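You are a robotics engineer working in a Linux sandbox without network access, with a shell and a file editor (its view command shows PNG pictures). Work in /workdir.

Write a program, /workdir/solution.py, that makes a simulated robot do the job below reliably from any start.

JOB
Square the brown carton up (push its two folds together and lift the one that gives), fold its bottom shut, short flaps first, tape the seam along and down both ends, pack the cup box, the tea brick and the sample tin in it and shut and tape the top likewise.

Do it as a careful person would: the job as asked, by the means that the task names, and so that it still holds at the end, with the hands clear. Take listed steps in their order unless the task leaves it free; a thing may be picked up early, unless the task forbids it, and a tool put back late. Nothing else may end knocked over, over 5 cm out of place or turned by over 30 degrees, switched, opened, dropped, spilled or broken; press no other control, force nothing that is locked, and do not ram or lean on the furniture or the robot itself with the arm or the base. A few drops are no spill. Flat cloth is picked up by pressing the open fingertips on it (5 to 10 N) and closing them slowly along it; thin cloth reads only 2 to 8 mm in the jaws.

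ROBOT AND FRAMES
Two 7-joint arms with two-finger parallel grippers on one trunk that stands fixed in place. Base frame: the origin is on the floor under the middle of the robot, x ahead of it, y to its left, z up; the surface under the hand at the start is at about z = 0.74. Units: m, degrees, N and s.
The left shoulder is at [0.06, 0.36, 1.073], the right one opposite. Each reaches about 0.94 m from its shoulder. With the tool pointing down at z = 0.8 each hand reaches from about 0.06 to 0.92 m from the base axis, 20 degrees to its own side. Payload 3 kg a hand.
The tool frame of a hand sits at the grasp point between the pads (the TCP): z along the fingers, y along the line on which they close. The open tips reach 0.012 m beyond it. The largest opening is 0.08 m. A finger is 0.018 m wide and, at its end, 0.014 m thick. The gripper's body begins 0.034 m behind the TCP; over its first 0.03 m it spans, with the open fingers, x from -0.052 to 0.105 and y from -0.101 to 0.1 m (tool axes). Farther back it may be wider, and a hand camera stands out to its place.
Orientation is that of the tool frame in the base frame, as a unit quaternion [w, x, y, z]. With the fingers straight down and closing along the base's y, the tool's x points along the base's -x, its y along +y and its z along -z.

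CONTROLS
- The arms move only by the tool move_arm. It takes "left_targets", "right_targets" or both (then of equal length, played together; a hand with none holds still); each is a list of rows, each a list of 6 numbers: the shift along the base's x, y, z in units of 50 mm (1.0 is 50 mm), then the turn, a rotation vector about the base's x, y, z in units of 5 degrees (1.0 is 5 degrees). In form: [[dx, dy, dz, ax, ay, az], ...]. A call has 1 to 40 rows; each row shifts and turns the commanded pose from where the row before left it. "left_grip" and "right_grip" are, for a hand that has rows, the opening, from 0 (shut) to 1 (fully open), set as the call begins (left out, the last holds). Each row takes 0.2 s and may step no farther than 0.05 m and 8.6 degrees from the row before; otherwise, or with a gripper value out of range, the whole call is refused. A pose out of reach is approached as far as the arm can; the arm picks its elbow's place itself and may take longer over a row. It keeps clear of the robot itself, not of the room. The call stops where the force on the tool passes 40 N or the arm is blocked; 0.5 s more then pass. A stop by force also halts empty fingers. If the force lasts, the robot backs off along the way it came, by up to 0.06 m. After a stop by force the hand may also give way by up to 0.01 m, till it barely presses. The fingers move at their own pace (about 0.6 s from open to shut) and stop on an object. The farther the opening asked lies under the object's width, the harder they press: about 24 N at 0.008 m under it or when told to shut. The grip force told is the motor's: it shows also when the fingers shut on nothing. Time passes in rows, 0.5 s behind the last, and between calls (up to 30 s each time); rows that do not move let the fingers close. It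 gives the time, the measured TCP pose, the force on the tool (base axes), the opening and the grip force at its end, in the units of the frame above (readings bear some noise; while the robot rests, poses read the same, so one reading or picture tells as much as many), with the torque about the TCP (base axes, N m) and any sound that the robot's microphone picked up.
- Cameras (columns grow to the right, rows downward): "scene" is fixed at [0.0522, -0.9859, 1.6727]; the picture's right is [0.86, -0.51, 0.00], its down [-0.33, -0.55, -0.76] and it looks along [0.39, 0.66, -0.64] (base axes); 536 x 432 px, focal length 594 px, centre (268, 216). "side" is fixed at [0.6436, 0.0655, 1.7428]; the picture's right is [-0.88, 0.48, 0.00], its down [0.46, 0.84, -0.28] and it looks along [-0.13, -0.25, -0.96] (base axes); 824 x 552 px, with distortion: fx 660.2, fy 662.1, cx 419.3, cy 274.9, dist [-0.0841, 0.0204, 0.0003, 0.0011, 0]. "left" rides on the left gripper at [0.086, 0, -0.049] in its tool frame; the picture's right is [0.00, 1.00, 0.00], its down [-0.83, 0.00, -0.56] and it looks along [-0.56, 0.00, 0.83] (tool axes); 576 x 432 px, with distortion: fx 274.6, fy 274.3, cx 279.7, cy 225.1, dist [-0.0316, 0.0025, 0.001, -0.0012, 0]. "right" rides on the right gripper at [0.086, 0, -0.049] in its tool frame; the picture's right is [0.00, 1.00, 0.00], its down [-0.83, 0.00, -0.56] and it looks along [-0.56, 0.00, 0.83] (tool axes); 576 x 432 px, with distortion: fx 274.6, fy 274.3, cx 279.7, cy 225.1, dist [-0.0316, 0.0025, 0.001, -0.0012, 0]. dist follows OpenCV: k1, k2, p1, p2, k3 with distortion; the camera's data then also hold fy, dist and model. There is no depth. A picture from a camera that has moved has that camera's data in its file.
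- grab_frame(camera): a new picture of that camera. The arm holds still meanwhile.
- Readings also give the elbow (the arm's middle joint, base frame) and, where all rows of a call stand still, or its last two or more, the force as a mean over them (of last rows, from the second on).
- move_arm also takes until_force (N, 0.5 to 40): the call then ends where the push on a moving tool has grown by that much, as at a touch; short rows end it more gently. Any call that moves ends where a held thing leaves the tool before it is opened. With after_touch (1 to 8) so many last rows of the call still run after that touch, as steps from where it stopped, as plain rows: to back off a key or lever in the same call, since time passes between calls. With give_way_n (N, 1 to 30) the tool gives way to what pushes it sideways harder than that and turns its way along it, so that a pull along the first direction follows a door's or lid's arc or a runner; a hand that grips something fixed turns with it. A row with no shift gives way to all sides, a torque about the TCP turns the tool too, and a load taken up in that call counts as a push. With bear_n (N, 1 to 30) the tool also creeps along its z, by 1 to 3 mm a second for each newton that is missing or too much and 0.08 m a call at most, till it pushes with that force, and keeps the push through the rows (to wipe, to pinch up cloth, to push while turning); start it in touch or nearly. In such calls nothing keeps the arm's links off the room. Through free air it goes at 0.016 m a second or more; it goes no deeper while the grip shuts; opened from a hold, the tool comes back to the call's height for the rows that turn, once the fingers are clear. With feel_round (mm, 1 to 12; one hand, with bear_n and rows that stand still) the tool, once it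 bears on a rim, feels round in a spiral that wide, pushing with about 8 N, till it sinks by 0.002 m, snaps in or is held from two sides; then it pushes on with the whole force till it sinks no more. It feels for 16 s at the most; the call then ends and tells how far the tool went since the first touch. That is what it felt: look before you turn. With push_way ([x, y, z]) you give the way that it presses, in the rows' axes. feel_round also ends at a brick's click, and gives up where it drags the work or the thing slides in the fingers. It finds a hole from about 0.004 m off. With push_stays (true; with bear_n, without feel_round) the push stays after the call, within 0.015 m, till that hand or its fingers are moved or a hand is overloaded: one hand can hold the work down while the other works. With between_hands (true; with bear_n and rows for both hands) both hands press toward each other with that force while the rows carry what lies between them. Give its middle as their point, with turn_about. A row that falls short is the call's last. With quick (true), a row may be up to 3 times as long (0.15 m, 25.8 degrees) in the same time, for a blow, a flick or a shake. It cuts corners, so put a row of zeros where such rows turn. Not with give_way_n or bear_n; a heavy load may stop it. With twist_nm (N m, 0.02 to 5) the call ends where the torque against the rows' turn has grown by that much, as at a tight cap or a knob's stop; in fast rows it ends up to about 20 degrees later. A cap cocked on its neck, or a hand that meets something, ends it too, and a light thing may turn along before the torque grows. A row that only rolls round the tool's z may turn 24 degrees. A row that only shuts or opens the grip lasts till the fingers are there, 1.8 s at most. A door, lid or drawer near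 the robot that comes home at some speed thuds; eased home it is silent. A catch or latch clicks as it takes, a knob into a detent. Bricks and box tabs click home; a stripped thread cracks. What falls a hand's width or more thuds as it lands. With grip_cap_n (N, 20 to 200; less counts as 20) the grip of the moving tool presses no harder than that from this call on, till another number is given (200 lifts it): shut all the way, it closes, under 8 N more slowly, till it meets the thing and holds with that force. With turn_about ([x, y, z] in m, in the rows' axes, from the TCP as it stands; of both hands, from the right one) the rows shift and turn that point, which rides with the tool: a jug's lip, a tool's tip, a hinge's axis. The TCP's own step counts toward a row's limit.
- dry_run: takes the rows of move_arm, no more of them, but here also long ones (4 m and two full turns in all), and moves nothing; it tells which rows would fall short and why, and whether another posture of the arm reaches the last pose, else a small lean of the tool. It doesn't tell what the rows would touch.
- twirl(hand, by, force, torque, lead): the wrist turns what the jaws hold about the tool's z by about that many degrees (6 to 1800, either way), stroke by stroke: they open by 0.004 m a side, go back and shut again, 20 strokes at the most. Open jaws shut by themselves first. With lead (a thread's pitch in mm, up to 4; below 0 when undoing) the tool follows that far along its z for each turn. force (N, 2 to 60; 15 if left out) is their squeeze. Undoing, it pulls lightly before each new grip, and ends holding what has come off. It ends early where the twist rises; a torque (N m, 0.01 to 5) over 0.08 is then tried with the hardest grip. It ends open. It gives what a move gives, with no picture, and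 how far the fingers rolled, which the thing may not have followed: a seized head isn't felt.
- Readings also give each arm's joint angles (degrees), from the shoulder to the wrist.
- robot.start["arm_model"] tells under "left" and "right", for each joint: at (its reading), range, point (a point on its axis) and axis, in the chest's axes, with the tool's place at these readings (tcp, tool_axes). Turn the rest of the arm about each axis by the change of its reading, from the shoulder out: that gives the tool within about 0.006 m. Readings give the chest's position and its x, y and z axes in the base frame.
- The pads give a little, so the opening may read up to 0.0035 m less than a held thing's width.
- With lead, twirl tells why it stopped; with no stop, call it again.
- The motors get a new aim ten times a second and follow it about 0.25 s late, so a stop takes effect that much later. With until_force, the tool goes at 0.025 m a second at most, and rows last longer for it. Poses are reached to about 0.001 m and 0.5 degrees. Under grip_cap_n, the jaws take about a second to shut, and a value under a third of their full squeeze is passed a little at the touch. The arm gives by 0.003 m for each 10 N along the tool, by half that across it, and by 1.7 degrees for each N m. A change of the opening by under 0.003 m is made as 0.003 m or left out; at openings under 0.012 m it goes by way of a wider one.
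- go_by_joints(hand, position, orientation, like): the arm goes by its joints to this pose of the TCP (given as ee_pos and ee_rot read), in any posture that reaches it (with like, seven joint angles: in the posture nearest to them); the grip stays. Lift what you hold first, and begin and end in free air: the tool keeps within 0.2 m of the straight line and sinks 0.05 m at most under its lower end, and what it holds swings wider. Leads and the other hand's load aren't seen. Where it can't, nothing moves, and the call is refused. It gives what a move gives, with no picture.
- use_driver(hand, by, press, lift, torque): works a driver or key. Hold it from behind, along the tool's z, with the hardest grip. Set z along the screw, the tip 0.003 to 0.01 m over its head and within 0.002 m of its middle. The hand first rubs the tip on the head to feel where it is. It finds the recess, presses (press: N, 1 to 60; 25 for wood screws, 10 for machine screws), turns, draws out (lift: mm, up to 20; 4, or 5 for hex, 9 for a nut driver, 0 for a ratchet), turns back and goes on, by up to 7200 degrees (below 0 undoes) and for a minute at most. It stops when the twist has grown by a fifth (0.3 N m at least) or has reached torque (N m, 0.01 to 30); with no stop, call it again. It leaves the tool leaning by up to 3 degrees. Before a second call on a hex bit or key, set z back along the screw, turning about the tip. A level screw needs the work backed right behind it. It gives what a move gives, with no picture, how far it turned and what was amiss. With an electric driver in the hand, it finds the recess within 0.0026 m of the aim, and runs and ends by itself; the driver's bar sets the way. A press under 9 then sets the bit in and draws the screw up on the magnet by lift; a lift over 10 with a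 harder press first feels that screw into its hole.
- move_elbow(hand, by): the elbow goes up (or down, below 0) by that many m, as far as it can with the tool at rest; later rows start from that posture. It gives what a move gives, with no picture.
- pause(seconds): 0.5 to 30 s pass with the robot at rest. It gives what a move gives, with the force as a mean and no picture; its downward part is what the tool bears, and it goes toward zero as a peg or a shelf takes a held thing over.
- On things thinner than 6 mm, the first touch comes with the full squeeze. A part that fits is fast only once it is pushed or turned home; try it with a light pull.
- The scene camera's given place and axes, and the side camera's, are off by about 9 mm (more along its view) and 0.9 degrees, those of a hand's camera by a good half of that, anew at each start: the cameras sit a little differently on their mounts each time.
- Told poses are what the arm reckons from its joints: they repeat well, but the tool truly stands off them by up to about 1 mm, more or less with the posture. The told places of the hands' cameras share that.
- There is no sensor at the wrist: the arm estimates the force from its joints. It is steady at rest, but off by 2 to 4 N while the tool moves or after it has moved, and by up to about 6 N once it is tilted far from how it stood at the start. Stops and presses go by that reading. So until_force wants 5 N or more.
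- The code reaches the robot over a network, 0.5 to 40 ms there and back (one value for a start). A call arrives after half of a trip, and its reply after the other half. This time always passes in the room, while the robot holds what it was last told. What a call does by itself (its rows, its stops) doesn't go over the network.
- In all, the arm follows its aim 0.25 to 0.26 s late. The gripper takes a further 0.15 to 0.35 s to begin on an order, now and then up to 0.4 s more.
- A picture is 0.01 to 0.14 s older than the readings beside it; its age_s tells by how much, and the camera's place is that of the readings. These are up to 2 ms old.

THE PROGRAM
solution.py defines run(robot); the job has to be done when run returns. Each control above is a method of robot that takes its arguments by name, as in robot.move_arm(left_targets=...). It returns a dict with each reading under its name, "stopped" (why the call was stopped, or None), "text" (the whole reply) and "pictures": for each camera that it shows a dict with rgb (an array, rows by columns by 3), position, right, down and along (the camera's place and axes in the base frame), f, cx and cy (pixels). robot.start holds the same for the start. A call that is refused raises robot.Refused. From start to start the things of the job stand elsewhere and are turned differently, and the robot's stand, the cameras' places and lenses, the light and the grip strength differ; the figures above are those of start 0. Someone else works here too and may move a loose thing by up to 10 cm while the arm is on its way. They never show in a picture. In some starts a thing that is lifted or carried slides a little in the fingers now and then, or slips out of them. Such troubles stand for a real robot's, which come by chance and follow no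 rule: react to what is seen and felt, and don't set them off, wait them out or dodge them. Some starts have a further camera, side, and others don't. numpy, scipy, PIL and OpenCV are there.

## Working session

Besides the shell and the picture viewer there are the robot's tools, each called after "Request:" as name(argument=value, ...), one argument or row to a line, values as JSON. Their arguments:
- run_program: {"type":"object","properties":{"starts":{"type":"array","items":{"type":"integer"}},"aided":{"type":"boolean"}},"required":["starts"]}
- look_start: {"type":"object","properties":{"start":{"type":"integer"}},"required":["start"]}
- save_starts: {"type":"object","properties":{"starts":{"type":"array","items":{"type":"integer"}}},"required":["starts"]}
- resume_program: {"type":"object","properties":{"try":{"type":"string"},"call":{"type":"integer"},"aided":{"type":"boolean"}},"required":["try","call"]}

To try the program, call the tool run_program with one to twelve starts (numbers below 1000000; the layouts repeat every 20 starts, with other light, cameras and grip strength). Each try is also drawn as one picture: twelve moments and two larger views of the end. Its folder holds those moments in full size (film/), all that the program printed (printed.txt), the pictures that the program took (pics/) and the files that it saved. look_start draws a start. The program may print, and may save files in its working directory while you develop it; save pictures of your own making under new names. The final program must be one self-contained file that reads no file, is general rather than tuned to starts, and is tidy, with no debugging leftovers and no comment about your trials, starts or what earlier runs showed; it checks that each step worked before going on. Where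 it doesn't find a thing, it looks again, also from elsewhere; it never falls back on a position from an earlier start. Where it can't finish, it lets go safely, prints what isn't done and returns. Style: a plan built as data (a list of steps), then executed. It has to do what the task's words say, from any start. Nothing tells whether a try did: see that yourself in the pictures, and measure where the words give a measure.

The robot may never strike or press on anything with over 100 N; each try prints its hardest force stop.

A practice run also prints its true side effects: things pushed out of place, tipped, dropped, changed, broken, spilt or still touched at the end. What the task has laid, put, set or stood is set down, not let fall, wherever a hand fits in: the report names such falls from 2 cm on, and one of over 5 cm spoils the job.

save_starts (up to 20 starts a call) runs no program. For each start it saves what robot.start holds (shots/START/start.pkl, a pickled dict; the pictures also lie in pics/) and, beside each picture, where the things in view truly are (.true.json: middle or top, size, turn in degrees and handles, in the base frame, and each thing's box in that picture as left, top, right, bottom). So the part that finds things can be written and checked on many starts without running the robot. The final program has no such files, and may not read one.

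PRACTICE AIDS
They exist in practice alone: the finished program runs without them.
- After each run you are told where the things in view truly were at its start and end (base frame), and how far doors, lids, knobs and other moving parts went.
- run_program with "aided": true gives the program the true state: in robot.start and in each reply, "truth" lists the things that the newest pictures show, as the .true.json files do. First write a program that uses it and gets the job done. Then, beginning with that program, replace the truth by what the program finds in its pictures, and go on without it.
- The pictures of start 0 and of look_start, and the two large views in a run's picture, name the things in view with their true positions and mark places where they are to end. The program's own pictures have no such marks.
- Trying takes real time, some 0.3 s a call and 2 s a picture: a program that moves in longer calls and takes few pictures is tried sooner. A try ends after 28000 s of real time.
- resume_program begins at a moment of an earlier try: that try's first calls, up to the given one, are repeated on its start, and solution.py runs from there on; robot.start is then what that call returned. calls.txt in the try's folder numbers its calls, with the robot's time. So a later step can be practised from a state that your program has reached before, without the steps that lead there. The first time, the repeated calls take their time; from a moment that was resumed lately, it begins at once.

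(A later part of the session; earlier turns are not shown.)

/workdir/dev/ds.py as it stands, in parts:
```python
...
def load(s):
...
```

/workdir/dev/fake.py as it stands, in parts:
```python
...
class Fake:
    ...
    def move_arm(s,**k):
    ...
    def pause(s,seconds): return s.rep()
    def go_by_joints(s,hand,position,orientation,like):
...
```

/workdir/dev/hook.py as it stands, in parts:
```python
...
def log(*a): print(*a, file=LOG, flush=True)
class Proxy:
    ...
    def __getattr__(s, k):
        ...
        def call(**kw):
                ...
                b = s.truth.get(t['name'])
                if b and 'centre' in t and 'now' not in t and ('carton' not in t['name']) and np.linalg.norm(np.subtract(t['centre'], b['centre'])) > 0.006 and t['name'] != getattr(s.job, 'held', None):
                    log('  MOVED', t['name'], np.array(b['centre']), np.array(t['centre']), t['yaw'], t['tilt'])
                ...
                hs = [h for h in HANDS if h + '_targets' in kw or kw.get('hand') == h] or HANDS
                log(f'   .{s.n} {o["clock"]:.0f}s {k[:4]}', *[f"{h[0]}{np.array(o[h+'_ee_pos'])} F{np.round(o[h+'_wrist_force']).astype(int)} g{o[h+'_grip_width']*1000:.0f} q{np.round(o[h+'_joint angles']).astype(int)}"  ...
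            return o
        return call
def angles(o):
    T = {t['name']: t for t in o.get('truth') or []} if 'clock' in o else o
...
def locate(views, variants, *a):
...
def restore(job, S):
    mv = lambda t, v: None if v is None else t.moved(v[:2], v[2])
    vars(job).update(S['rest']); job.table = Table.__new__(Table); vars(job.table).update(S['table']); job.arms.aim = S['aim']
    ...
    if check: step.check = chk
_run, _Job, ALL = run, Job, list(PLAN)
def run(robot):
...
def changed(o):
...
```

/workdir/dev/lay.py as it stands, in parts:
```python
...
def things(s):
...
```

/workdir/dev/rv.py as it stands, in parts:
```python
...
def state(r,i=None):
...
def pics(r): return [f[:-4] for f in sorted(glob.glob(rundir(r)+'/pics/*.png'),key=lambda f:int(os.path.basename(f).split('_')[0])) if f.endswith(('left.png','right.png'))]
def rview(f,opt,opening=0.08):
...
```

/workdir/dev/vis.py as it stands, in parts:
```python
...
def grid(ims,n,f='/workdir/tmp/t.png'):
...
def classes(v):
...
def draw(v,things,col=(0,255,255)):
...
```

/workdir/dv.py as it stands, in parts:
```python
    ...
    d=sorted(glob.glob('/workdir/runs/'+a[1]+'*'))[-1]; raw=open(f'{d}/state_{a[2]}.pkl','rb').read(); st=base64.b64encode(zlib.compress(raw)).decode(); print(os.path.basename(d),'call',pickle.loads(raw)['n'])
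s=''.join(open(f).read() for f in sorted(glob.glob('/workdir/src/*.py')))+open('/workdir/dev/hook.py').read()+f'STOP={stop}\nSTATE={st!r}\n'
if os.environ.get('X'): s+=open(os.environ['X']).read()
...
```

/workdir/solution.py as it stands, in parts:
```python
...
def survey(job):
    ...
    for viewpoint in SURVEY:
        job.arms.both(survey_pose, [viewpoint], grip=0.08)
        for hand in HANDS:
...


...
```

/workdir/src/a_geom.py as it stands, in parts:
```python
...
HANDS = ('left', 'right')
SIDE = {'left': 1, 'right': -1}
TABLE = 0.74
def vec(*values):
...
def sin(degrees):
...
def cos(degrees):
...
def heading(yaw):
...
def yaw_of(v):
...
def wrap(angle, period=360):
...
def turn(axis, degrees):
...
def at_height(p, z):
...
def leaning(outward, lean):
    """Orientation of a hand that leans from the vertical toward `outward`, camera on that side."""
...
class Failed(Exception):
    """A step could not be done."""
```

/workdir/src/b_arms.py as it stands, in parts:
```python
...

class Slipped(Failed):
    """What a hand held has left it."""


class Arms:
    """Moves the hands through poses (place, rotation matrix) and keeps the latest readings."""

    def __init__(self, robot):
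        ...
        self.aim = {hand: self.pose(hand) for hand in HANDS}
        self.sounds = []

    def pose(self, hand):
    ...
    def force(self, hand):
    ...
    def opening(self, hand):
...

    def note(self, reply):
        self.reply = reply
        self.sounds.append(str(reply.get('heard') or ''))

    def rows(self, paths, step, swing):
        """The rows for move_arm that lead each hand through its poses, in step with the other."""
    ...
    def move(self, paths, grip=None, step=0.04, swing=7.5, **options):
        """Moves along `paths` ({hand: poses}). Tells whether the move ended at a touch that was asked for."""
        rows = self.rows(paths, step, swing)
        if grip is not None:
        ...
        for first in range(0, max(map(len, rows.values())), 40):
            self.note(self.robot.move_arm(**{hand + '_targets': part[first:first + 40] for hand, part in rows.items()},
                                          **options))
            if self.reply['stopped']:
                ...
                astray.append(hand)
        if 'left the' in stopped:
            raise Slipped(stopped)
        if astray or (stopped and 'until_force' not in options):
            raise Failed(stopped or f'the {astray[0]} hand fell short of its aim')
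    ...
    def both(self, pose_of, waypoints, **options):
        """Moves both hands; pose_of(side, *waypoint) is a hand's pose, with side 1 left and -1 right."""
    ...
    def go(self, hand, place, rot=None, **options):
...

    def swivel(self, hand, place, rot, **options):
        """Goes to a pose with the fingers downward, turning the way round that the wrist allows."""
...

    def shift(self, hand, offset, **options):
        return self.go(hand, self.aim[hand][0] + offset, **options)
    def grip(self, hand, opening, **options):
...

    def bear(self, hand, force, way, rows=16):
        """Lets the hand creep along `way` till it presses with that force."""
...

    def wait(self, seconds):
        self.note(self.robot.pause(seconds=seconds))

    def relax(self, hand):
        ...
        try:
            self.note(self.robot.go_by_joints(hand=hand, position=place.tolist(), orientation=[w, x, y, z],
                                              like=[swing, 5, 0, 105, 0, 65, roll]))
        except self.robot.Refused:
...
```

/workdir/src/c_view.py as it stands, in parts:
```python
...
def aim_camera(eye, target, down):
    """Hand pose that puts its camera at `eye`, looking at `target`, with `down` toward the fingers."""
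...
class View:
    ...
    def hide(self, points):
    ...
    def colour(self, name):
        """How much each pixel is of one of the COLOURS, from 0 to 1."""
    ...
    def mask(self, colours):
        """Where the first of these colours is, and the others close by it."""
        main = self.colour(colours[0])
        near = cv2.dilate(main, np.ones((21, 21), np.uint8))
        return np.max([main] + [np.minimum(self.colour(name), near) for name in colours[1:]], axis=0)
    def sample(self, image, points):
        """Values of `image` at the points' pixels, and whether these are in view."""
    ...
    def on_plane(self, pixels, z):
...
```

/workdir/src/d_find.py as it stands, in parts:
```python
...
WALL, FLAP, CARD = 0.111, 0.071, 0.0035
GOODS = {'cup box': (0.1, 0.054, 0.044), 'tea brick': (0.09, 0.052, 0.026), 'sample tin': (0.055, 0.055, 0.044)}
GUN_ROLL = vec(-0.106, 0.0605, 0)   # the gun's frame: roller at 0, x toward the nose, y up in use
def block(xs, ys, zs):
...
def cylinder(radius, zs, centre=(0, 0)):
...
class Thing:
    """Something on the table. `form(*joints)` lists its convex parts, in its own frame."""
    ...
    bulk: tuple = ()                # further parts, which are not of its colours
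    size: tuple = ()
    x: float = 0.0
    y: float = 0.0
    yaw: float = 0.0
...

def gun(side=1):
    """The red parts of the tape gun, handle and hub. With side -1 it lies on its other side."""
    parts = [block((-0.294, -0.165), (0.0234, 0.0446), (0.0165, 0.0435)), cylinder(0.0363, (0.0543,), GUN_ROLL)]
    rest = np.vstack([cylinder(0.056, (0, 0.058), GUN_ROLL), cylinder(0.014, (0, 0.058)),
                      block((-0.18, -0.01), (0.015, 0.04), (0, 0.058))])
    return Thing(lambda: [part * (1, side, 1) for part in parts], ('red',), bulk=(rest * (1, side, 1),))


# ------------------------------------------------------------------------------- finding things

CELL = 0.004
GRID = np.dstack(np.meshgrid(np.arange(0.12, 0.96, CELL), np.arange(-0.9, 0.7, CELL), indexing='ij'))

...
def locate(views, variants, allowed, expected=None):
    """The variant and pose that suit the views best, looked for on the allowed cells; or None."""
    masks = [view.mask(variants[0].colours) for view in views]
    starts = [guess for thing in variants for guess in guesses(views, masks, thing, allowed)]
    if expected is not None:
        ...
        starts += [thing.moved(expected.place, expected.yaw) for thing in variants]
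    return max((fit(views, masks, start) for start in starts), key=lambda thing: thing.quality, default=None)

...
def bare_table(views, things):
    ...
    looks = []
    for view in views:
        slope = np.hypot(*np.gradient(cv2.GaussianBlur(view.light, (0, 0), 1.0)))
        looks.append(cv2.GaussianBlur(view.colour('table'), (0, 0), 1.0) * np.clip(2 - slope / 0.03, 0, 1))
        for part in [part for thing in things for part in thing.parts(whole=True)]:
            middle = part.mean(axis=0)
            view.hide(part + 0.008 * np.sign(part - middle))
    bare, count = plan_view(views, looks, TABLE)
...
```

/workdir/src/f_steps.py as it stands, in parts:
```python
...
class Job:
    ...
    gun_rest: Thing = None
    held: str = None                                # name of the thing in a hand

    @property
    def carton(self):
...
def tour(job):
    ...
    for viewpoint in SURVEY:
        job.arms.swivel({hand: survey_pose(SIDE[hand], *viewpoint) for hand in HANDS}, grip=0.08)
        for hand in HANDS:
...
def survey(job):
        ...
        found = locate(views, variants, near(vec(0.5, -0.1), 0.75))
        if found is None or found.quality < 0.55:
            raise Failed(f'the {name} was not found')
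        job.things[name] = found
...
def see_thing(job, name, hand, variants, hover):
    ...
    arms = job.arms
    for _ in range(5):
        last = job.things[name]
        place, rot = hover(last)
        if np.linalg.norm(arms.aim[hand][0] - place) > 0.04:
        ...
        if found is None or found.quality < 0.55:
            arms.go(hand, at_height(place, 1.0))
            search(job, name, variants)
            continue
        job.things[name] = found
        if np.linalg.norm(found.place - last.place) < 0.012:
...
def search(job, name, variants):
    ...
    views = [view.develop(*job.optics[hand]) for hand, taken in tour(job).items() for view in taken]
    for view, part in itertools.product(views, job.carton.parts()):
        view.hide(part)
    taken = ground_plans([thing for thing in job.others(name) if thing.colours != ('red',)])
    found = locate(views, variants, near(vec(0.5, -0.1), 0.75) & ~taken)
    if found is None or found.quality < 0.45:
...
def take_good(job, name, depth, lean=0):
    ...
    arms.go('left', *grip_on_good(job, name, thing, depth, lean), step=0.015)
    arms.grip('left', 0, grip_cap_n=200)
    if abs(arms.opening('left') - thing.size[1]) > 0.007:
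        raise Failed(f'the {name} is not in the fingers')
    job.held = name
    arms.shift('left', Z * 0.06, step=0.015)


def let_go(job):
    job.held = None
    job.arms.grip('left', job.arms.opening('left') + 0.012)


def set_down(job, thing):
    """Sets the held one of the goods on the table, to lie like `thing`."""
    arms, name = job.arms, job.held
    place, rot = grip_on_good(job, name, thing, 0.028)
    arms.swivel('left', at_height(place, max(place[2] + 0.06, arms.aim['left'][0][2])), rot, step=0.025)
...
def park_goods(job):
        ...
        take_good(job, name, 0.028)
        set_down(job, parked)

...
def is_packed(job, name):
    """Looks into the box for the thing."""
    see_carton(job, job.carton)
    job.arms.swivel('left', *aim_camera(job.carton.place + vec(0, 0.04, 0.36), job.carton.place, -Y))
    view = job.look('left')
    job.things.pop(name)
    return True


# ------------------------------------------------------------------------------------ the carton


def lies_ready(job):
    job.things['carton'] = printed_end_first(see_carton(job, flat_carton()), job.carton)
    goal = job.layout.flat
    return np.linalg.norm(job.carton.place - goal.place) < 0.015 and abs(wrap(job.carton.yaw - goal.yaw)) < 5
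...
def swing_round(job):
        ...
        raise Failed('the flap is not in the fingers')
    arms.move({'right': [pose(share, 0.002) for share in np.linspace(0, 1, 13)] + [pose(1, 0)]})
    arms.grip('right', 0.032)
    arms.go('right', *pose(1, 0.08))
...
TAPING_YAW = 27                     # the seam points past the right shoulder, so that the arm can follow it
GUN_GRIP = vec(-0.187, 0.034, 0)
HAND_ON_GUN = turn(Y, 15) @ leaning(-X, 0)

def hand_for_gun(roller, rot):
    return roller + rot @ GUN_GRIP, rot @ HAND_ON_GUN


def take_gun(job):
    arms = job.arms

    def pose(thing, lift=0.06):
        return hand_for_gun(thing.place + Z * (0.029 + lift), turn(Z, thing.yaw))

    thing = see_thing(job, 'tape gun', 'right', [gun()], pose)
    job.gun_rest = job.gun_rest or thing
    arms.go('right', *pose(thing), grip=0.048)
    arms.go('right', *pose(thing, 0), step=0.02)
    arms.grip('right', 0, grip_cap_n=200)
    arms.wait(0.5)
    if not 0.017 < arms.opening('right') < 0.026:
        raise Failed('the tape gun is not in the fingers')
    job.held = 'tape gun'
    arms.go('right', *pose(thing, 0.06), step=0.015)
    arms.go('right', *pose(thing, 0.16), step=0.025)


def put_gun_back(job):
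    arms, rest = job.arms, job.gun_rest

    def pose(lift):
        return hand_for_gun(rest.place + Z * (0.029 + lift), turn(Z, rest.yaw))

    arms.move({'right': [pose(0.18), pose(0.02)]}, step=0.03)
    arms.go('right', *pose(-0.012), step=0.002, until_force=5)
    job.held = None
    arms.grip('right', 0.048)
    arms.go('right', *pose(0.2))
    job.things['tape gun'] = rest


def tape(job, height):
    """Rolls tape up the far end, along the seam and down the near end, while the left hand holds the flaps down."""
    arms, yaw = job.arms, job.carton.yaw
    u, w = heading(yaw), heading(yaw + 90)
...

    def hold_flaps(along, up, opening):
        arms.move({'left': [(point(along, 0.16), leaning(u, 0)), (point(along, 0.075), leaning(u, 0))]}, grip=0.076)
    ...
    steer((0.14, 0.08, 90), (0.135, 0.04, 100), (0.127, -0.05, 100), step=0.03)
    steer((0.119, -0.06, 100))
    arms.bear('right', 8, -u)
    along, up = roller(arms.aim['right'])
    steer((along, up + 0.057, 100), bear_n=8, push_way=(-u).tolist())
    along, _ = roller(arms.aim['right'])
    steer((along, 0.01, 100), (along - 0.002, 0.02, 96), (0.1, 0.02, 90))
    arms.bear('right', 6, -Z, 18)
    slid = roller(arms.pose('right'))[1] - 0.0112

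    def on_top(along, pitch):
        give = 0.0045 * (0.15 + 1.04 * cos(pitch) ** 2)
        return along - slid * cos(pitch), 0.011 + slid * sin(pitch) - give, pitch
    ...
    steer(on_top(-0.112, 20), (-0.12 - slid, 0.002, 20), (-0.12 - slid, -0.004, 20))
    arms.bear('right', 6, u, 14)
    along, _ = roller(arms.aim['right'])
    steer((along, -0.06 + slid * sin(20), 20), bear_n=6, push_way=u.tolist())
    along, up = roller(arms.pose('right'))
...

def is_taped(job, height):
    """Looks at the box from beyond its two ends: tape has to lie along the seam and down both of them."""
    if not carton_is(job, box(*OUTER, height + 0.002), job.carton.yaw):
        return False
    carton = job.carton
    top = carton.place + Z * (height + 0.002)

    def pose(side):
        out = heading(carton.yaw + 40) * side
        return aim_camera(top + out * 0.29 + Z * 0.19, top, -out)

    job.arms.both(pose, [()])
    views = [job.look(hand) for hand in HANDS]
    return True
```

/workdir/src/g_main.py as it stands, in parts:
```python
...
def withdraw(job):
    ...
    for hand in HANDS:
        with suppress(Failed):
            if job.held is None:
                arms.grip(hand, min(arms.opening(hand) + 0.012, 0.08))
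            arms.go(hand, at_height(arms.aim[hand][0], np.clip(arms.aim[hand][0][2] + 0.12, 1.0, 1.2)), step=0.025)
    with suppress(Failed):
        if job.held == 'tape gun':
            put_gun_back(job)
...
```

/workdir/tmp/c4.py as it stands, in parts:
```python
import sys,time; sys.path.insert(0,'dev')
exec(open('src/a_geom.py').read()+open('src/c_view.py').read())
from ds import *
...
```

```bash
cd /workdir && python3 - <<'EOF'
def sub(f,a,b,cnt=1):
    s=open(f).read(); assert s.count(a)>=1,(f,a); open(f,'w').write(s.replace(a,b,cnt))
A='src/b_arms.py'; F='src/f_steps.py'
s=open(A).read()
a=s.index('    def swivel('); b=s.index('    def shift(')
s=s[:a]+s[b:]
s=s.replace('''    def rows(self, paths, step, swing):''','''    def unwound(self, paths):
        """The paths, with a stop put first where a downward hand has to turn the way round that its wrist allows."""
        stops, widest = {}, 0
        for hand, path in paths.items():
            places, rots = zip(self.aim[hand], path[0])
            rolls = [wrap(SIDE[hand] * yaw_of(rot[:, 0]) - 110) + 110 for rot in rots]
            stops[hand] = np.mean(places, axis=0), leaning(heading(SIDE[hand] * np.mean(rolls)), 0)
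            widest = max(widest, np.ptp(rolls) * all(rot[2, 2] < -0.5 for rot in rots))
        return {hand: [stops[hand], *path] for hand, path in paths.items()} if widest > 150 else paths

    def rows(self, paths, step, swing):''')
s=s.replace("rows = self.rows(paths, step, swing)","rows = self.rows(self.unwound(paths), step, swing)")
a=s.index('    def bear('); b=s.index('    def wait(')
s=s[:a]+s[b:]
open(A,'w').write(s)
s=open(F).read()
s=s.replace("job.arms.swivel({hand: survey_pose(SIDE[hand], *viewpoint) for hand in HANDS}, grip=0.08)","job.arms.both(survey_pose, [viewpoint], grip=0.08)").replace('.swivel(','.go(')
a=s.index('def hand_for_gun('); b=s.index('def tape(job')
s=s[:a]+'''def hand_for_gun(roller, rot):
    return roller + rot @ GUN_GRIP, rot @ HAND_ON_GUN


def tipped_gun(thing, share, lift=0.0):
    """The hand's pose as it turns the gun up about its nose, which stays on the table and bears half of it.

    Lifted flat, the gun would swivel between the pads."""
    rot = turn(Z, thing.yaw) @ turn(Y, 25 * share ** 0.7) @ turn(X, 65 * share)
    lowest = ((np.vstack(gun().parts(whole=True)) - Z * (TABLE + GUN_MIDDLE)) @ rot.T)[:, 2].min()
    return hand_for_gun(thing.place + Z * (lift - lowest), rot)


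def handle_end(thing, angle, lean=0, lift=0.0):
    """The hand's pose at the far end of the handle, with the gun raised by `angle` about its nose."""
    rot = turn(Z, thing.yaw)
    end = rot @ turn(Y, angle) @ vec(-0.281, 0.034 * thing.side, 0)
    return thing.place + end + Z * (GUN_MIDDLE * cos(angle) + 0.013 * sin(angle) + lift), leaning(-rot @ X, lean)


def right_gun(job, thing):
    """Stands the gun on its nose by the end of its handle, carries it home hanging and lays it down the right way."""
    arms, rest = job.arms, job.gun_rest
    carry = 0.03 if thing.y < job.carton.y - 0.2 else 0.27
    arms.go('right', *handle_end(thing, 0, lift=0.08), grip=0.048)
    arms.go('right', *handle_end(thing, 0), step=0.02)
    arms.grip('right', 0.017)
    arms.move({'right': [handle_end(thing, angle) for angle in range(0, 81, 8)] + [handle_end(thing, 90, lift=carry)]},
              step=0.025)
    place, rot = handle_end(rest, 90, lift=carry)
    spin = turn(Z, 90 - 90 * thing.side)
    arms.go('right', place, spin @ rot, step=0.025)

    def pose(angle, lean, lift=0.0):
        place, rot = handle_end(rest, angle, lean, lift)
        return place, rot @ spin

    arms.move({'right': [pose(80, 20, 0.02)] + [pose(angle, angle / 4) for angle in range(76, -1, -4)]}, step=0.02)
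    arms.grip('right', 0.048)
    arms.shift('right', Z * 0.15)
    job.things['tape gun'] = rest


def take_gun(job):
    arms = job.arms

    def hover(thing):
        return tipped_gun(thing, 0, 0.06) if thing.side > 0 else handle_end(thing, 0, lift=0.15)

    for _ in range(3):
        thing = see_thing(job, 'tape gun', 'right', [gun(1), gun(-1)], hover)
        job.gun_rest = rest = job.gun_rest or thing
        if thing.side > 0 and np.linalg.norm(thing.place - rest.place) < 0.06 and abs(wrap(thing.yaw - rest.yaw)) < 25:
            break
        right_gun(job, thing)
    else:
        raise Failed('the tape gun could not be laid right')
    arms.go('right', *tipped_gun(thing, 0, 0.06), grip=0.048)
    arms.go('right', *tipped_gun(thing, 0), step=0.02)
    arms.grip('right', 0)
    arms.wait(0.5)
    if not 0.017 < arms.opening('right') < 0.026:
        raise Failed('the tape gun is not in the fingers')
    job.held = 'tape gun'
    arms.move({'right': [tipped_gun(thing, share, 0.001) for share in np.linspace(0, 1, 16) ** 1.4]})
    arms.go('right', *tipped_gun(thing, 1.35, 0.05), step=0.02)


def put_gun_back(job):
    arms, rest = job.arms, job.gun_rest
    arms.move({'right': [tipped_gun(rest, 1.35, 0.12), tipped_gun(rest, 1, 0.02)]}, step=0.03)
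    arms.move({'right': [tipped_gun(rest, share, 0.003) for share in np.linspace(1, 0, 16) ** 1.4]})
    arms.go('right', *tipped_gun(rest, 0, -0.006), step=0.002, until_force=5)
    job.held = None
    arms.grip('right', 0.048)
    arms.shift('right', Z * 0.2)
    job.things['tape gun'] = rest


'''+s[b:]
s=s.replace("GUN_GRIP = vec(-0.187, 0.034, 0)","GUN_MIDDLE = 0.029                  # the height of its middle plane as it lies\nGUN_GRIP = vec(-0.187, 0.034, 0)")
s=s.replace('''    def hold_flaps(along, up, opening):''','''    def pressing(force, way):
        """Options to press with that force, over and above what the arm reads in free air."""
        return {'bear_n': float(np.clip(force - idle @ way, 1, 30)), 'push_way': way.tolist()}

    def press(force, way):
        arms.move({'right': [arms.aim['right']] * 14}, **pressing(force, way))

    def hold_flaps(along, up, opening):''')
s=s.replace('''    steer((0.119, -0.06, 100))
    arms.bear('right', 8, -u)
    along, up = roller(arms.aim['right'])
    steer((along, up + 0.057, 100), bear_n=8, push_way=(-u).tolist())''','''    idle = arms.force('right')
    steer((0.12, -0.06, 100), (0.114, -0.06, 100))
    press(7, -u)
    along, up = roller(arms.aim['right'])
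    steer((along, up + 0.057, 100), **pressing(7, -u))''')
s=s.replace("    arms.bear('right', 6, -Z, 18)\n","    press(11, -Z)\n")
s=s.replace("give = 0.0045 * (0.15 + 1.04 * cos(pitch) ** 2)","give = 0.0017 + 0.004 * cos(pitch) ** 2")
s=s.replace('''    arms.bear('right', 6, u, 14)
    along, _ = roller(arms.aim['right'])
    steer((along, -0.06 + slid * sin(20), 20), bear_n=6, push_way=u.tolist())''','''    press(7, u)
    along, _ = roller(arms.aim['right'])
    steer((along, -0.06 + slid * sin(20), 20), **pressing(7, u))''')
open(F,'w').write(s)
D='src/d_find.py'
sub(D,"    size: tuple = ()\n","    size: tuple = ()\n    side: int = 1                   # -1: it lies upside down\n")
sub(D,'''    parts = [block((-0.294, -0.165), (0.0234, 0.0446), (0.0165, 0.0435)), cylinder(0.0363, (0.0543,), GUN_ROLL)]
''','''    hub = cylinder(0.0363, (0.0543,), GUN_ROLL)
    parts = [block((-0.294, -0.165), (0.0234, 0.0446), (0.0165, 0.0435)), hub if side > 0 else hub[hub[:, 1] > 0.065]]
''')
sub(D,"bulk=(rest * (1, side, 1),))","bulk=(rest * (1, side, 1),), side=side)")
H='dev/hook.py'
sub(H,"and ('carton' not in t['name']) and","and t['name'] in GOODS and")
sub(H,"(o.get('stopped') or '')[:60], o.get('heard') or '', changed(o))","(o.get('stopped') or '')[:70].replace('stopped in ', ''), o.get('heard') or '', changed(o), gun_note(s, o) if 'right' in hs else '')")
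sub(H,"def angles(o):","""def gun_note(P, o):
    t = [t for t in o.get('truth') or [] if t['name'] == 'red tape gun']
    if not t or not 0.012 < o['right_grip_width'] < 0.03: return ''
    w, *xyz = o['right_ee_rot']; R = Rotation.from_quat([*xyz, w]).as_matrix() @ HAND_ON_GUN.T
    d = (vec(*t[0]['centre']) - o['right_ee_pos']) @ R + GUN_GRIP - vec(-0.1415, 0.0505, 0)
    return 'GUN%s tilt%d/%d G%.0f' % (np.round(d * 1000).astype(int), t[0]['tilt'], np.degrees(np.arccos(R[2, 2])), o['right_grip_force'])
def angles(o):""")
EOF
cat dev/vis.py | head -40
```

```text
import sys,time,os; sys.path.insert(0,'/workdir/dev')
for _f in sorted(os.listdir('/workdir/src')):
    if _f.endswith('.py'): exec(compile(open('/workdir/src/'+_f).read(),_f,'exec'))
from ds import *
np.set_printoptions(precision=1,suppress=True,linewidth=200)
CAL=pickle.load(open('/workdir/tmp/cal2.pkl','rb')) if os.path.exists('/workdir/tmp/cal2.pkl') else {}
def views(s):
    D=load(s)
    for d in D: d['v']=View(d['pic'],d['grip'])
    for h in HANDS:
        if (s,h) not in CAL:
            V=[d['v'] for d in D if d['hand']==h and d['label']=='survey']
            CAL[s,h]=(mounting_error(V),table_grey(V)); pickle.dump(CAL,open('/workdir/tmp/cal2.pkl','wb'))
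    for d in D: d['v'].develop(*CAL[s,d['hand']])
    return D
def grid(ims,n,f='/workdir/tmp/t.png'):
    ims=list(ims)
    while len(ims)%n: ims.append(ims[0]*0)
    cv2.imwrite(f,np.vstack([np.hstack(ims[i:i+n]) for i in range(0,len(ims),n)])[:,:,::-1])
def classes(v):
    col=dict(table=(128,128,128),card=(190,140,70),tape=(255,120,0),red=(255,0,0),blue=(0,0,255),green=(0,200,0),cream=(255,255,150))
    im=sum(v.colour(k)[...,None]*np.array(c) for k,c in col.items())
    im[v.clear==0]=(60,0,60)
    return np.clip(im,0,255).astype(np.uint8)
def draw(v,things,col=(0,255,255)):
    im=v.rgb.copy()
    for t in things:
        if t is None: continue
        P=t.parts(); w,n=outline(v,P)
        for p in v.project(w@np.vstack(P)): cv2.circle(im,tuple(np.round(p*8).astype(int)),8,col,-1,shift=3)
    return im
def tpose(T,n):
    t=T[n]; c=vec(*t['centre']); y=t['yaw']
    if n=='brown carton': c=c+heading(y)*0.07
    if n=='red tape gun': c=c-turn(Z,y)@vec(-0.1415,0.0505,0)
    return c,y
def err(th,T,n):
    if th is None: return np.full(4,99.)
    c,y=tpose(T,n); d=turn(Z,-y)@(th.place-c)
    return np.r_[d[:2]*1000,0 if n=='sample tin' else wrap(th.yaw-y,th.period),th.quality*100]
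```

```bash
cd /workdir && python3 - <<'EOF'
def sub(f,a,b,cnt=1):
    s=open(f).read(); assert s.count(a)>=1,(f,a); open(f,'w').write(s.replace(a,b,cnt))
A='src/b_arms.py'; F='src/f_steps.py'; G='src/g_main.py'
sub(A,"        self.sounds = []\n","        self.load = None            # (hand, name, width) of the thing that is being carried\n")
sub(A,'''    def note(self, reply):
        self.reply = reply
        self.sounds.append(str(reply.get('heard') or ''))

''','')
s=open(A).read()
s=s.replace('''            self.note(self.robot.move_arm(**{hand + '_targets': part[first:first + 40] for hand, part in rows.items()},
                                          **options))''','''            targets = {hand + '_targets': part[first:first + 40] for hand, part in rows.items()}
            self.reply = self.robot.move_arm(**targets, **options)''')
s=s.replace("self.note(self.robot.pause(seconds=seconds))","self.reply = self.robot.pause(seconds=seconds)")
s=s.replace('''            self.note(self.robot.go_by_joints(hand=hand, position=place.tolist(), orientation=[w, x, y, z],
                                              like=[swing, 5, 0, 105, 0, 65, roll]))''','''            self.reply = self.robot.go_by_joints(hand=hand, position=place.tolist(), orientation=[w, x, y, z],
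                                                 like=[swing, 5, 0, 105, 0, 65, roll])''')
s=s.replace('''        if 'left the' in stopped:
            raise Slipped(stopped)
''','''        if self.load and ('left the' in stopped or self.opening(self.load[0]) < self.load[2] / 2):
            (_, name, _), self.load = self.load, None
            raise Slipped(name)
''')
s=s.replace('''class Slipped(Failed):
    """What a hand held has left it."""
''','''class Slipped(Failed):
    """What a hand held has left it."""

    def __init__(self, name):
        super().__init__(f'the {name} slipped out of the fingers')
        self.name = name
''')
s=s.replace('''    def wait(self, seconds):''','''    def grasp(self, hand, name, width):
        self.grip(hand, 0)
        self.wait(0.5)
        if abs(self.opening(hand) - width) > 0.002 + width / 10:
            raise Failed(f'the {name} is not in the fingers')
        self.load = hand, name, width

    def let_go(self, gap=0.012):
        (hand, _, width), self.load = self.load, None
        self.grip(hand, width + gap)

    def wait(self, seconds):''')
open(A,'w').write(s)

s=open(F).read()
s=s.replace("    held: str = None                                # name of the thing in a hand\n","")
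s=s.replace('''    arms.grip('left', 0, grip_cap_n=200)
    if abs(arms.opening('left') - thing.size[1]) > 0.007:
        raise Failed(f'the {name} is not in the fingers')
    job.held = name
''',"    arms.grasp('left', name, thing.size[1])\n")
s=s.replace('''def let_go(job):
    job.held = None
    job.arms.grip('left', job.arms.opening('left') + 0.012)


''','').replace("let_go(job)","arms.let_go()")
s=s.replace('''def set_down(job, thing):
    """Sets the held one of the goods on the table, to lie like `thing`."""
    arms, name = job.arms, job.held
''','''def set_down(job, name, thing):
    """Sets the held one of the goods on the table, to lie like `thing`."""
    arms = job.arms
''').replace("set_down(job, parked)","set_down(job, name, parked)")
s=s.replace('''    arms.grip('right', 0)
    if not 0.001 < arms.opening('right') < 0.008:
        raise Failed('the flap is not in the fingers')
''',"    arms.grasp('right', 'carton', CARD)\n").replace('''[pose(1, 0)]})
    arms.grip('right', 0.032)''','''[pose(1, 0)]})
    arms.let_go(0.028)''')
s=s.replace('''    for _ in range(5):
        last = job.things[name]
''','''    for _ in range(6):
        if job.things[name].quality == 0:
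            search(job, name, variants)
        last = job.things[name]
''').replace('''            arms.go(hand, at_height(place, 1.0))
            search(job, name, variants)
            continue
''','''            arms.go(hand, at_height(place, 1.05))
            last.quality = 0
            continue
''')
a=s.index('def handle_end('); b=s.index('def tape(job')
s=s[:a]+'''def right_gun(job, thing):
    """Stands the gun on its nose by the end of its handle, carries it home hanging and lays it the right way up."""
    arms = job.arms

    def pose(gun_at, roll, angle, lift=0.0, lean=-10):
        end = turn(Z, gun_at.yaw) @ turn(Y, angle) @ vec(-0.281, 0.034 * gun_at.side, 0)
        height = (GUN_MIDDLE + 0.004) * cos(angle) + 0.013 * sin(angle) + lift
        return gun_at.place + end + Z * height, leaning(-heading(gun_at.yaw), lean) @ turn(Z, roll)

    roll = 180 * (abs(wrap(thing.yaw + 290)) > 145)
    lying, laid = partial(pose, thing, roll), partial(pose, job.gun_rest, roll + 90 - 90 * thing.side)
    carry = 0.03 if thing.y < job.carton.y - 0.2 else 0.27
    arms.go('right', *lying(0, 0.1), grip=0.048)
    arms.go('right', *lying(0), step=0.02)
    arms.grip('right', 0.017)
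    arms.move({'right': [lying(angle) for angle in range(0, 81, 8)] + [lying(90, carry, 0)]}, step=0.025)
    arms.go('right', *laid(90, carry, 0), step=0.025)
    arms.move({'right': [laid(78, 0.02, 20)] + [laid(angle, 0, 0.4 * angle - 10) for angle in range(75, 0, -6)]},
              step=0.02)
    arms.grip('right', 0.048)
    arms.shift('right', Z * 0.15)
    job.things['tape gun'] = replace(job.gun_rest)


def take_gun(job):
    arms = job.arms

    def at_home(thing):
        rest = job.gun_rest or thing
        return thing.side > 0 and np.linalg.norm(thing.place - rest.place) < 0.06 and abs(wrap(thing.yaw - rest.yaw)) < 25

    def hover(thing):
        middle = thing.place - heading(thing.yaw) * 0.16
        return tipped_gun(thing, 0, 0.06) if at_home(thing) else aim_camera(middle + Z * 0.36, middle, X)

    for _ in range(3):
        thing = see_thing(job, 'tape gun', 'right', [gun(1), gun(-1)], hover)
        if at_home(thing):
            break
        right_gun(job, thing)
    else:
        raise Failed('the tape gun could not be laid right')
    job.gun_rest = job.gun_rest or thing
    arms.go('right', *tipped_gun(thing, 0, 0.06), grip=0.048)
    arms.go('right', *tipped_gun(thing, 0), step=0.02)
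    arms.grasp('right', 'tape gun', 0.022)
    arms.move({'right': [tipped_gun(thing, share, 0.001) for share in np.linspace(0, 1, 16) ** 1.4]})
    arms.go('right', *tipped_gun(thing, 1.35, 0.05), step=0.02)


def put_gun_back(job):
    arms, rest = job.arms, job.gun_rest
    arms.move({'right': [tipped_gun(rest, 1.35, 0.12), tipped_gun(rest, 1, 0.02)]}, step=0.03)
    arms.move({'right': [tipped_gun(rest, share, 0.003) for share in np.linspace(1, 0, 16) ** 1.4]})
    arms.go('right', *tipped_gun(rest, 0, -0.006), step=0.002, until_force=5)
    arms.let_go(0.026)
    arms.shift('right', Z * 0.2)
    job.things['tape gun'] = replace(rest)


'''+s[b:]
s=s.replace('''    see_carton(job, job.carton)
    job.arms.go('left', *aim_camera(job.carton.place + vec(0, 0.04, 0.36), job.carton.place, -Y))
    view = job.look('left')
    job.things.pop(name)
    return True
''','''    see_carton(job, job.carton)
    carton = job.carton
    job.arms.go('left', *aim_camera(carton.place + vec(0, 0.02, 0.36), carton.place, -Y))
    view = job.look('left')
    inside = np.dstack(np.meshgrid(np.arange(-0.095, 0.095, 0.002), np.arange(-0.065, 0.065, 0.002), 0.045))
    values, seen = view.sample(view.colour(job.things[name].colours[0]), inside @ turn(Z, carton.yaw).T + carton.place)
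    area = (values * seen).sum() * 0.002 ** 2
    print('CHECK', name, area * 1e4)
    if area < 0.0006:
        return False
    del job.things[name]
    return True
''')
a=s.index('def is_taped(')
s=s[:a]+'''def is_taped(job, height):
    """Looks at the box from beyond its two ends: tape has to lie along the seam and down both of them."""
    if not carton_is(job, box(*OUTER, height, long=90), job.carton.yaw):
        return False
    job.things['carton'] = carton = box(*OUTER, height + 0.002).moved(job.carton.place, job.carton.yaw)
    top = carton.place + Z * (height + 0.002)

    def pose(side):
        out = heading(carton.yaw + 40) * side
        return aim_camera(top + out * 0.29 + Z * 0.19, top, -out)

    job.arms.both(pose, [()])
    views = [job.look(hand) for hand in HANDS]
    return True
'''
open(F,'w').write(s)
s=open(G).read()
s=s.replace("            if job.held is None:\n","            if not arms.load:\n")
s=s.replace('''    with suppress(Failed):
        if job.held == 'tape gun':
            put_gun_back(job)
        elif job.held:
            set_down(job, job.things[job.held])
''','''    name = arms.load and arms.load[1]
    with suppress(Failed):
        if name == 'tape gun':
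            put_gun_back(job)
        elif name:
            set_down(job, name, job.things[name])
''').replace('''    arms = job.arms
    for hand in HANDS:
        with suppress(Failed):''','''    arms = job.arms
    if arms.load and arms.load[1] == 'carton':
        arms.load = None
    for hand in HANDS:
        with suppress(Failed):''').replace("                job.held = None\n","                job.things[trouble.name].quality = 0\n")
open(G,'w').write(s)
H='dev/hook.py'
sub(H," and t['name'] != getattr(s.job, 'held', None)"," and not (s.job and s.job.arms.load)")
sub(H,"_run, _Job, ALL","_print = print\ndef print(*a):\n    if str(a[0]).startswith('CHECK'): log(' ', *a)\n    else: _print(*a)\n_run, _Job, ALL")
sub(H,"mv = lambda t, v: None if v is None else t.moved(v[:2], v[2])","mv = lambda t, v: None if v is None else replace(t.moved(v[:2], v[2]), quality=1)\n    S['rest'].pop('held', 0)")
EOF
grep -n "held" src/*.py; ./dv.py; cat > tmp/c10.py <<'EOF'
exec(open('/workdir/dev/rv.py').read())
S=state('050_start28',9); opt=S['rest']['optics']
fs=[f for f in pics('050_start28') if int(os.path.basename(f).split('_')[0]) in (199,200,230,232,234,211,213,221,222)]
V=[rview(f,opt) for f in fs]
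for vs in ([gun(1)],[gun(-1)]):
    f=locate(V,vs,near(vec(0.5,-0.1),0.75)); print(f and (f.x,f.y,f.yaw,f.quality))
print(vec(0.331,-0.179,0)-turn(Z,27)@vec(-0.1415,-0.0505,0)*1)
grid([cv2.resize(draw(v,[f]),None,fx=.6,fy=.6) for v in V],3)
EOF
python3 tmp/c10.py
```

```text
src/b_arms.py:5:    """What a hand held has left it."""
src/f_steps.py:180:    """Sets the held one of the goods on the table, to lie like `thing`."""
src/f_steps.py:330:    `half` is half its width, `heights` its middle's before and after, `grasp` the point held (ahead, up)."""
(np.float64(0.7411513575442343), np.float64(0.5370930113823283), np.float64(-2.4676595743813365), np.float64(0.6172839506172839))
(np.float64(0.5592125381205489), np.float64(0.40938251913766777), np.float64(240.8656006252191), np.float64(0.43636363636363634))
[ 0.4 -0.1  0. ]
```

View /workdir/tmp/t.png

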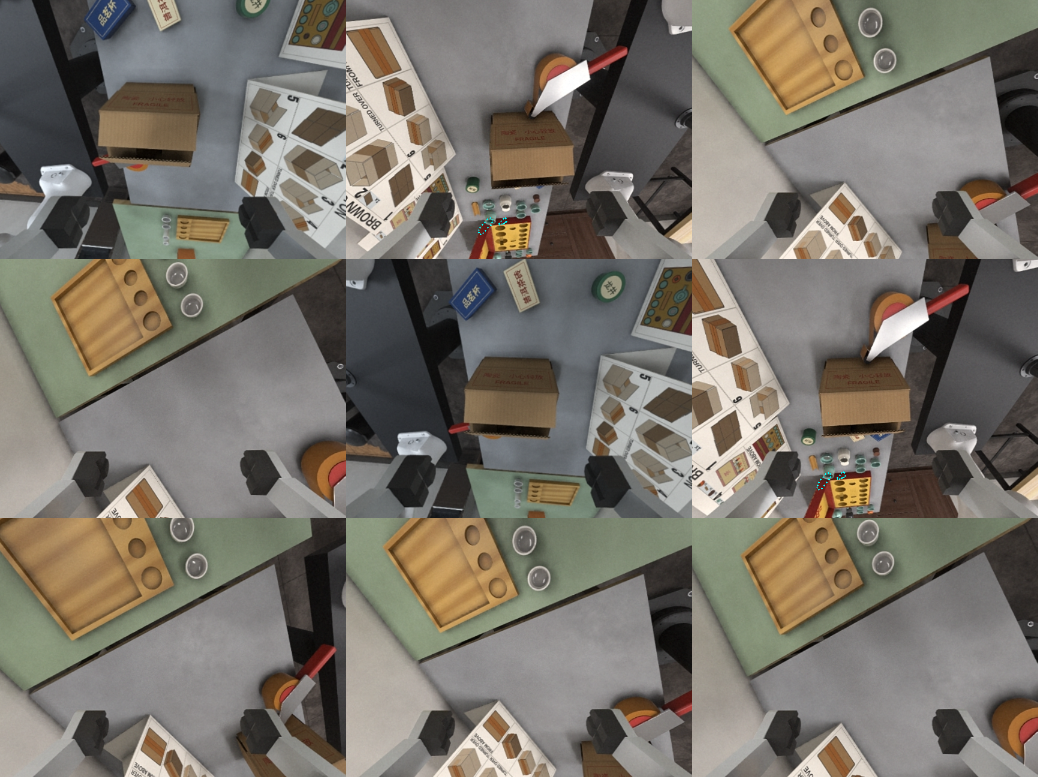

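```bash
cd /workdir && python3 - <<'EOF'
def sub(f,a,b,cnt=1):
    s=open(f).read(); assert s.count(a)>=1,(f,a); open(f,'w').write(s.replace(a,b,cnt))
D='src/d_find.py'
s=open(D).read()
a=s.index('def gun('); b=s.index('# ------------------------------------------------------------------------------- finding')
s=s[:a]+'''def gun(side=1):
    """The tape gun's handle and hub; or, as it lies upside down, what its side plate leaves of handle and roll."""
    roll = cylinder(0.054, (0.002, 0.052), GUN_ROLL)
    parts = [block((-0.294, -0.165 if side > 0 else -0.182), (0.0234, 0.0446), (0.0165, 0.0435)),
             cylinder(0.0363, (0.0543,), GUN_ROLL) if side > 0 else roll[roll[:, 1] > 0.07]]
    rest = np.vstack([cylinder(0.056, (0, 0.058), GUN_ROLL), cylinder(0.014, (0, 0.058)),
                      block((-0.18, -0.01), (0.015, 0.04), (0, 0.058))])
    return Thing(lambda: [part * (1, side, 1) for part in parts], ('red',) if side > 0 else ('red', 'tape'),
                 bulk=(rest * (1, side, 1),), side=side)


'''+s[b:]
s=s.replace('''    masks = [view.mask(variants[0].colours) for view in views]
    starts = [guess for thing in variants for guess in guesses(views, masks, thing, allowed)]''','''    masks = {colours: [view.mask(colours) for view in views] for colours in {thing.colours for thing in variants}}
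    starts = [guess for thing in variants for guess in guesses(views, masks[thing.colours], thing, allowed)]''').replace("max((fit(views, masks, start) for start in starts), key=lambda thing: thing.quality, default=None)","max((fit(views, masks[start.colours], start) for start in starts),\n               key=lambda thing: thing.quality, default=None)")
open(D,'w').write(s)
sub('src/c_view.py',"np.ones((21, 21), np.uint8)","np.ones((31, 31), np.uint8)")
sub('src/f_steps.py',"""    taken = ground_plans([thing for thing in job.others(name) if thing.colours != ('red',)])
    found = locate(views, variants, near(vec(0.5, -0.1), 0.75) & ~taken)""","""    found = locate(views, variants, ~job.table.taken & ~ground_plans(job.others(name)))""")
EOF
cat > tmp/c10.py <<'EOF'
exec(open('/workdir/dev/rv.py').read())
S=state('050_start28',9); opt=S['rest']['optics']
fs=[f for f in pics('050_start28') if int(os.path.basename(f).split('_')[0]) in (199,200,230,221,222,211)]
V=[rview(f,opt) for f in fs]
c=box(*OUTER,HIGH,long=52).moved((0.455,0.021),0)
for v in V:
    for p in c.parts(): v.hide(p)
for vs in ([gun(1)],[gun(-1)]):
    f=locate(V,vs,~S['table']['taken']); print(f and (f.x,f.y,f.yaw,f.quality))
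np.set_printoptions(precision=3)
print(vec(0.331,-0.179,0)-turn(Z,27)@vec(-0.1415,-0.0505,0)*1)
grid([draw(v,[f]) for v in V[1::4]]+[classes(v) for v in V[1::4]],2)
EOF
python3 tmp/c10.py
```

```text
(np.float64(0.7413526970851996), np.float64(0.5383602002163184), np.float64(-2.1268211552129053), np.float64(0.6172839506172839))
(np.float64(0.5120073174581999), np.float64(0.3999069889410399), np.float64(233.14472625876033), np.float64(0.2876712328767123))
[ 0.434 -0.07   0.   ]
```

View /workdir/tmp/t.png

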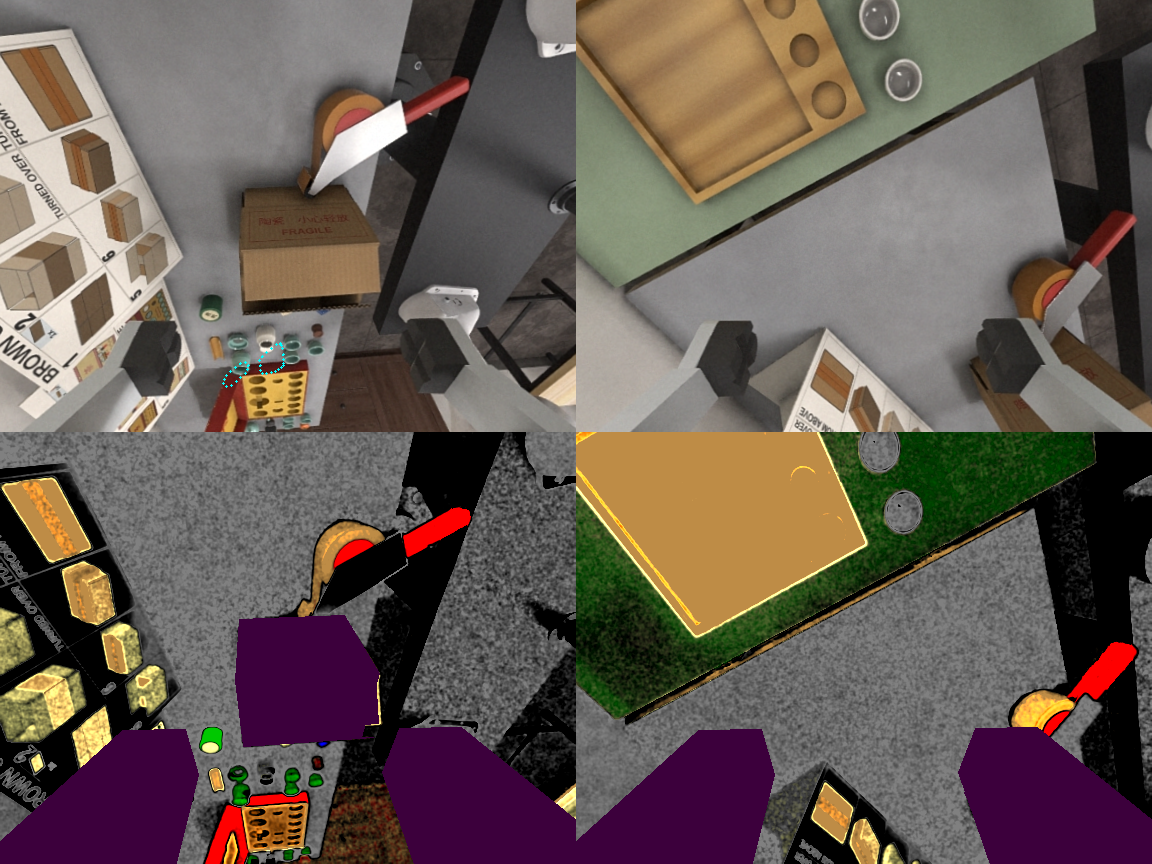

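```bash
cd /workdir && python3 - <<'EOF'
def sub(f,a,b,cnt=1):
    s=open(f).read(); assert s.count(a)>=1,(f,a); open(f,'w').write(s.replace(a,b,cnt))
D='src/d_find.py'
s=open(D).read()
a=s.index('def gun('); b=s.index('# ------------------------------------------------------------------------------- finding')
s=s[:a]+'''def gun(side=1):
    """The red parts of the tape gun, handle and hub. Upside down, its side plate hides some of both."""
    hub = cylinder(0.0363, (0.0543,), GUN_ROLL)
    parts = [block((-0.294, -0.165 if side > 0 else -0.18), (0.0234, 0.0446), (0.0165, 0.0435)),
             hub if side > 0 else hub[hub[:, 1] > 0.066]]
    rest = np.vstack([cylinder(0.056, (0, 0.058), GUN_ROLL), cylinder(0.014, (0, 0.058)),
                      block((-0.18, -0.01), (0.015, 0.04), (0, 0.058))])
    return Thing(lambda: [part * (1, side, 1) for part in parts], ('red',), bulk=(rest * (1, side, 1),), side=side)


'''+s[b:]
s=s.replace('''    masks = {colours: [view.mask(colours) for view in views] for colours in {thing.colours for thing in variants}}
    starts = [guess for thing in variants for guess in guesses(views, masks[thing.colours], thing, allowed)]''','''    masks = [view.mask(variants[0].colours) for view in views]
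    starts = [guess for thing in variants for guess in guesses(views, masks, thing, allowed)]''').replace("max((fit(views, masks[start.colours], start) for start in starts),\n               key=lambda thing: thing.quality, default=None)","max((fit(views, masks, start) for start in starts), key=lambda thing: thing.quality, default=None)")
open(D,'w').write(s)
sub('src/c_view.py',"np.ones((31, 31), np.uint8)","np.ones((21, 21), np.uint8)")
sub('src/f_steps.py',"""    for view, part in itertools.product(views, job.carton.parts()):
        view.hide(part)
    found = locate(views, variants, ~job.table.taken & ~ground_plans(job.others(name)))""","""    for view in views:
        pixels = np.dstack(np.indices(view.clear.shape)[::-1])
        view.clear[look_up(job.table.taken, view.on_plane(pixels, TABLE + 0.01))] = 0
        for part in [part for thing in job.others(name) for part in thing.parts(whole=True)]:
            view.hide(part)
    found = locate(views, variants, ~job.table.taken)""")
EOF
cat > tmp/c10.py <<'EOF'
exec(open('/workdir/dev/rv.py').read())
S=state('050_start28',9); opt=S['rest']['optics']
fs=[f for f in pics('050_start28') if int(os.path.basename(f).split('_')[0]) in (199,200,230,221,222,211)]
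V=[rview(f,opt) for f in fs]
c=box(*OUTER,HIGH,long=52).moved((0.455,0.021),0)
for view in V:
    pixels = np.dstack(np.indices(view.clear.shape)[::-1])
    view.clear[look_up(S['table']['taken'], view.on_plane(pixels, TABLE + 0.01))] = 0
    for p in c.parts(): view.hide(p)
for vs in ([gun(1)],[gun(-1)]):
    f=locate(V,vs,~S['table']['taken']); print(f and (f.x,f.y,f.yaw,f.quality))
np.set_printoptions(precision=3)
print(vec(0.331,-0.179,0)-turn(Z,27)@vec(-0.1415,-0.0505,0)*1)
grid([draw(v,[f]) for v in V[1::4]],2)
EOF
python3 tmp/c10.py
```

```text
(np.float64(0.15501256707890596), np.float64(-0.18160886085278122), np.float64(188.15019841227254), np.float64(0.18072289156626506))
(np.float64(0.4311837882591614), np.float64(-0.06816063503184912), np.float64(28.723578907407468), np.float64(0.5352112676056338))
[ 0.434 -0.07   0.   ]
```

View /workdir/tmp/t.png

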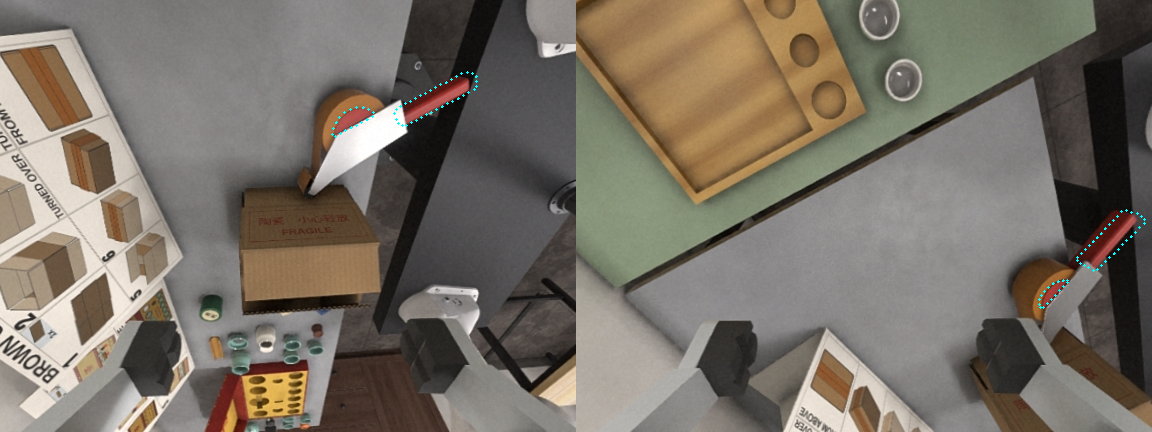

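```bash
cd /workdir && sed -i 's/if found is None or found.quality < 0.55:\n            arms.go(hand/XX/' src/f_steps.py && python3 - <<'EOF'
s=open('src/f_steps.py').read()
s=s.replace('''        if found is None or found.quality < 0.55:
            arms.go(hand''','''        if found is None or found.quality < 0.5:
            arms.go(hand''')
open('src/f_steps.py','w').write(s)
EOF
./dv.py
```

```text
(no output)
```

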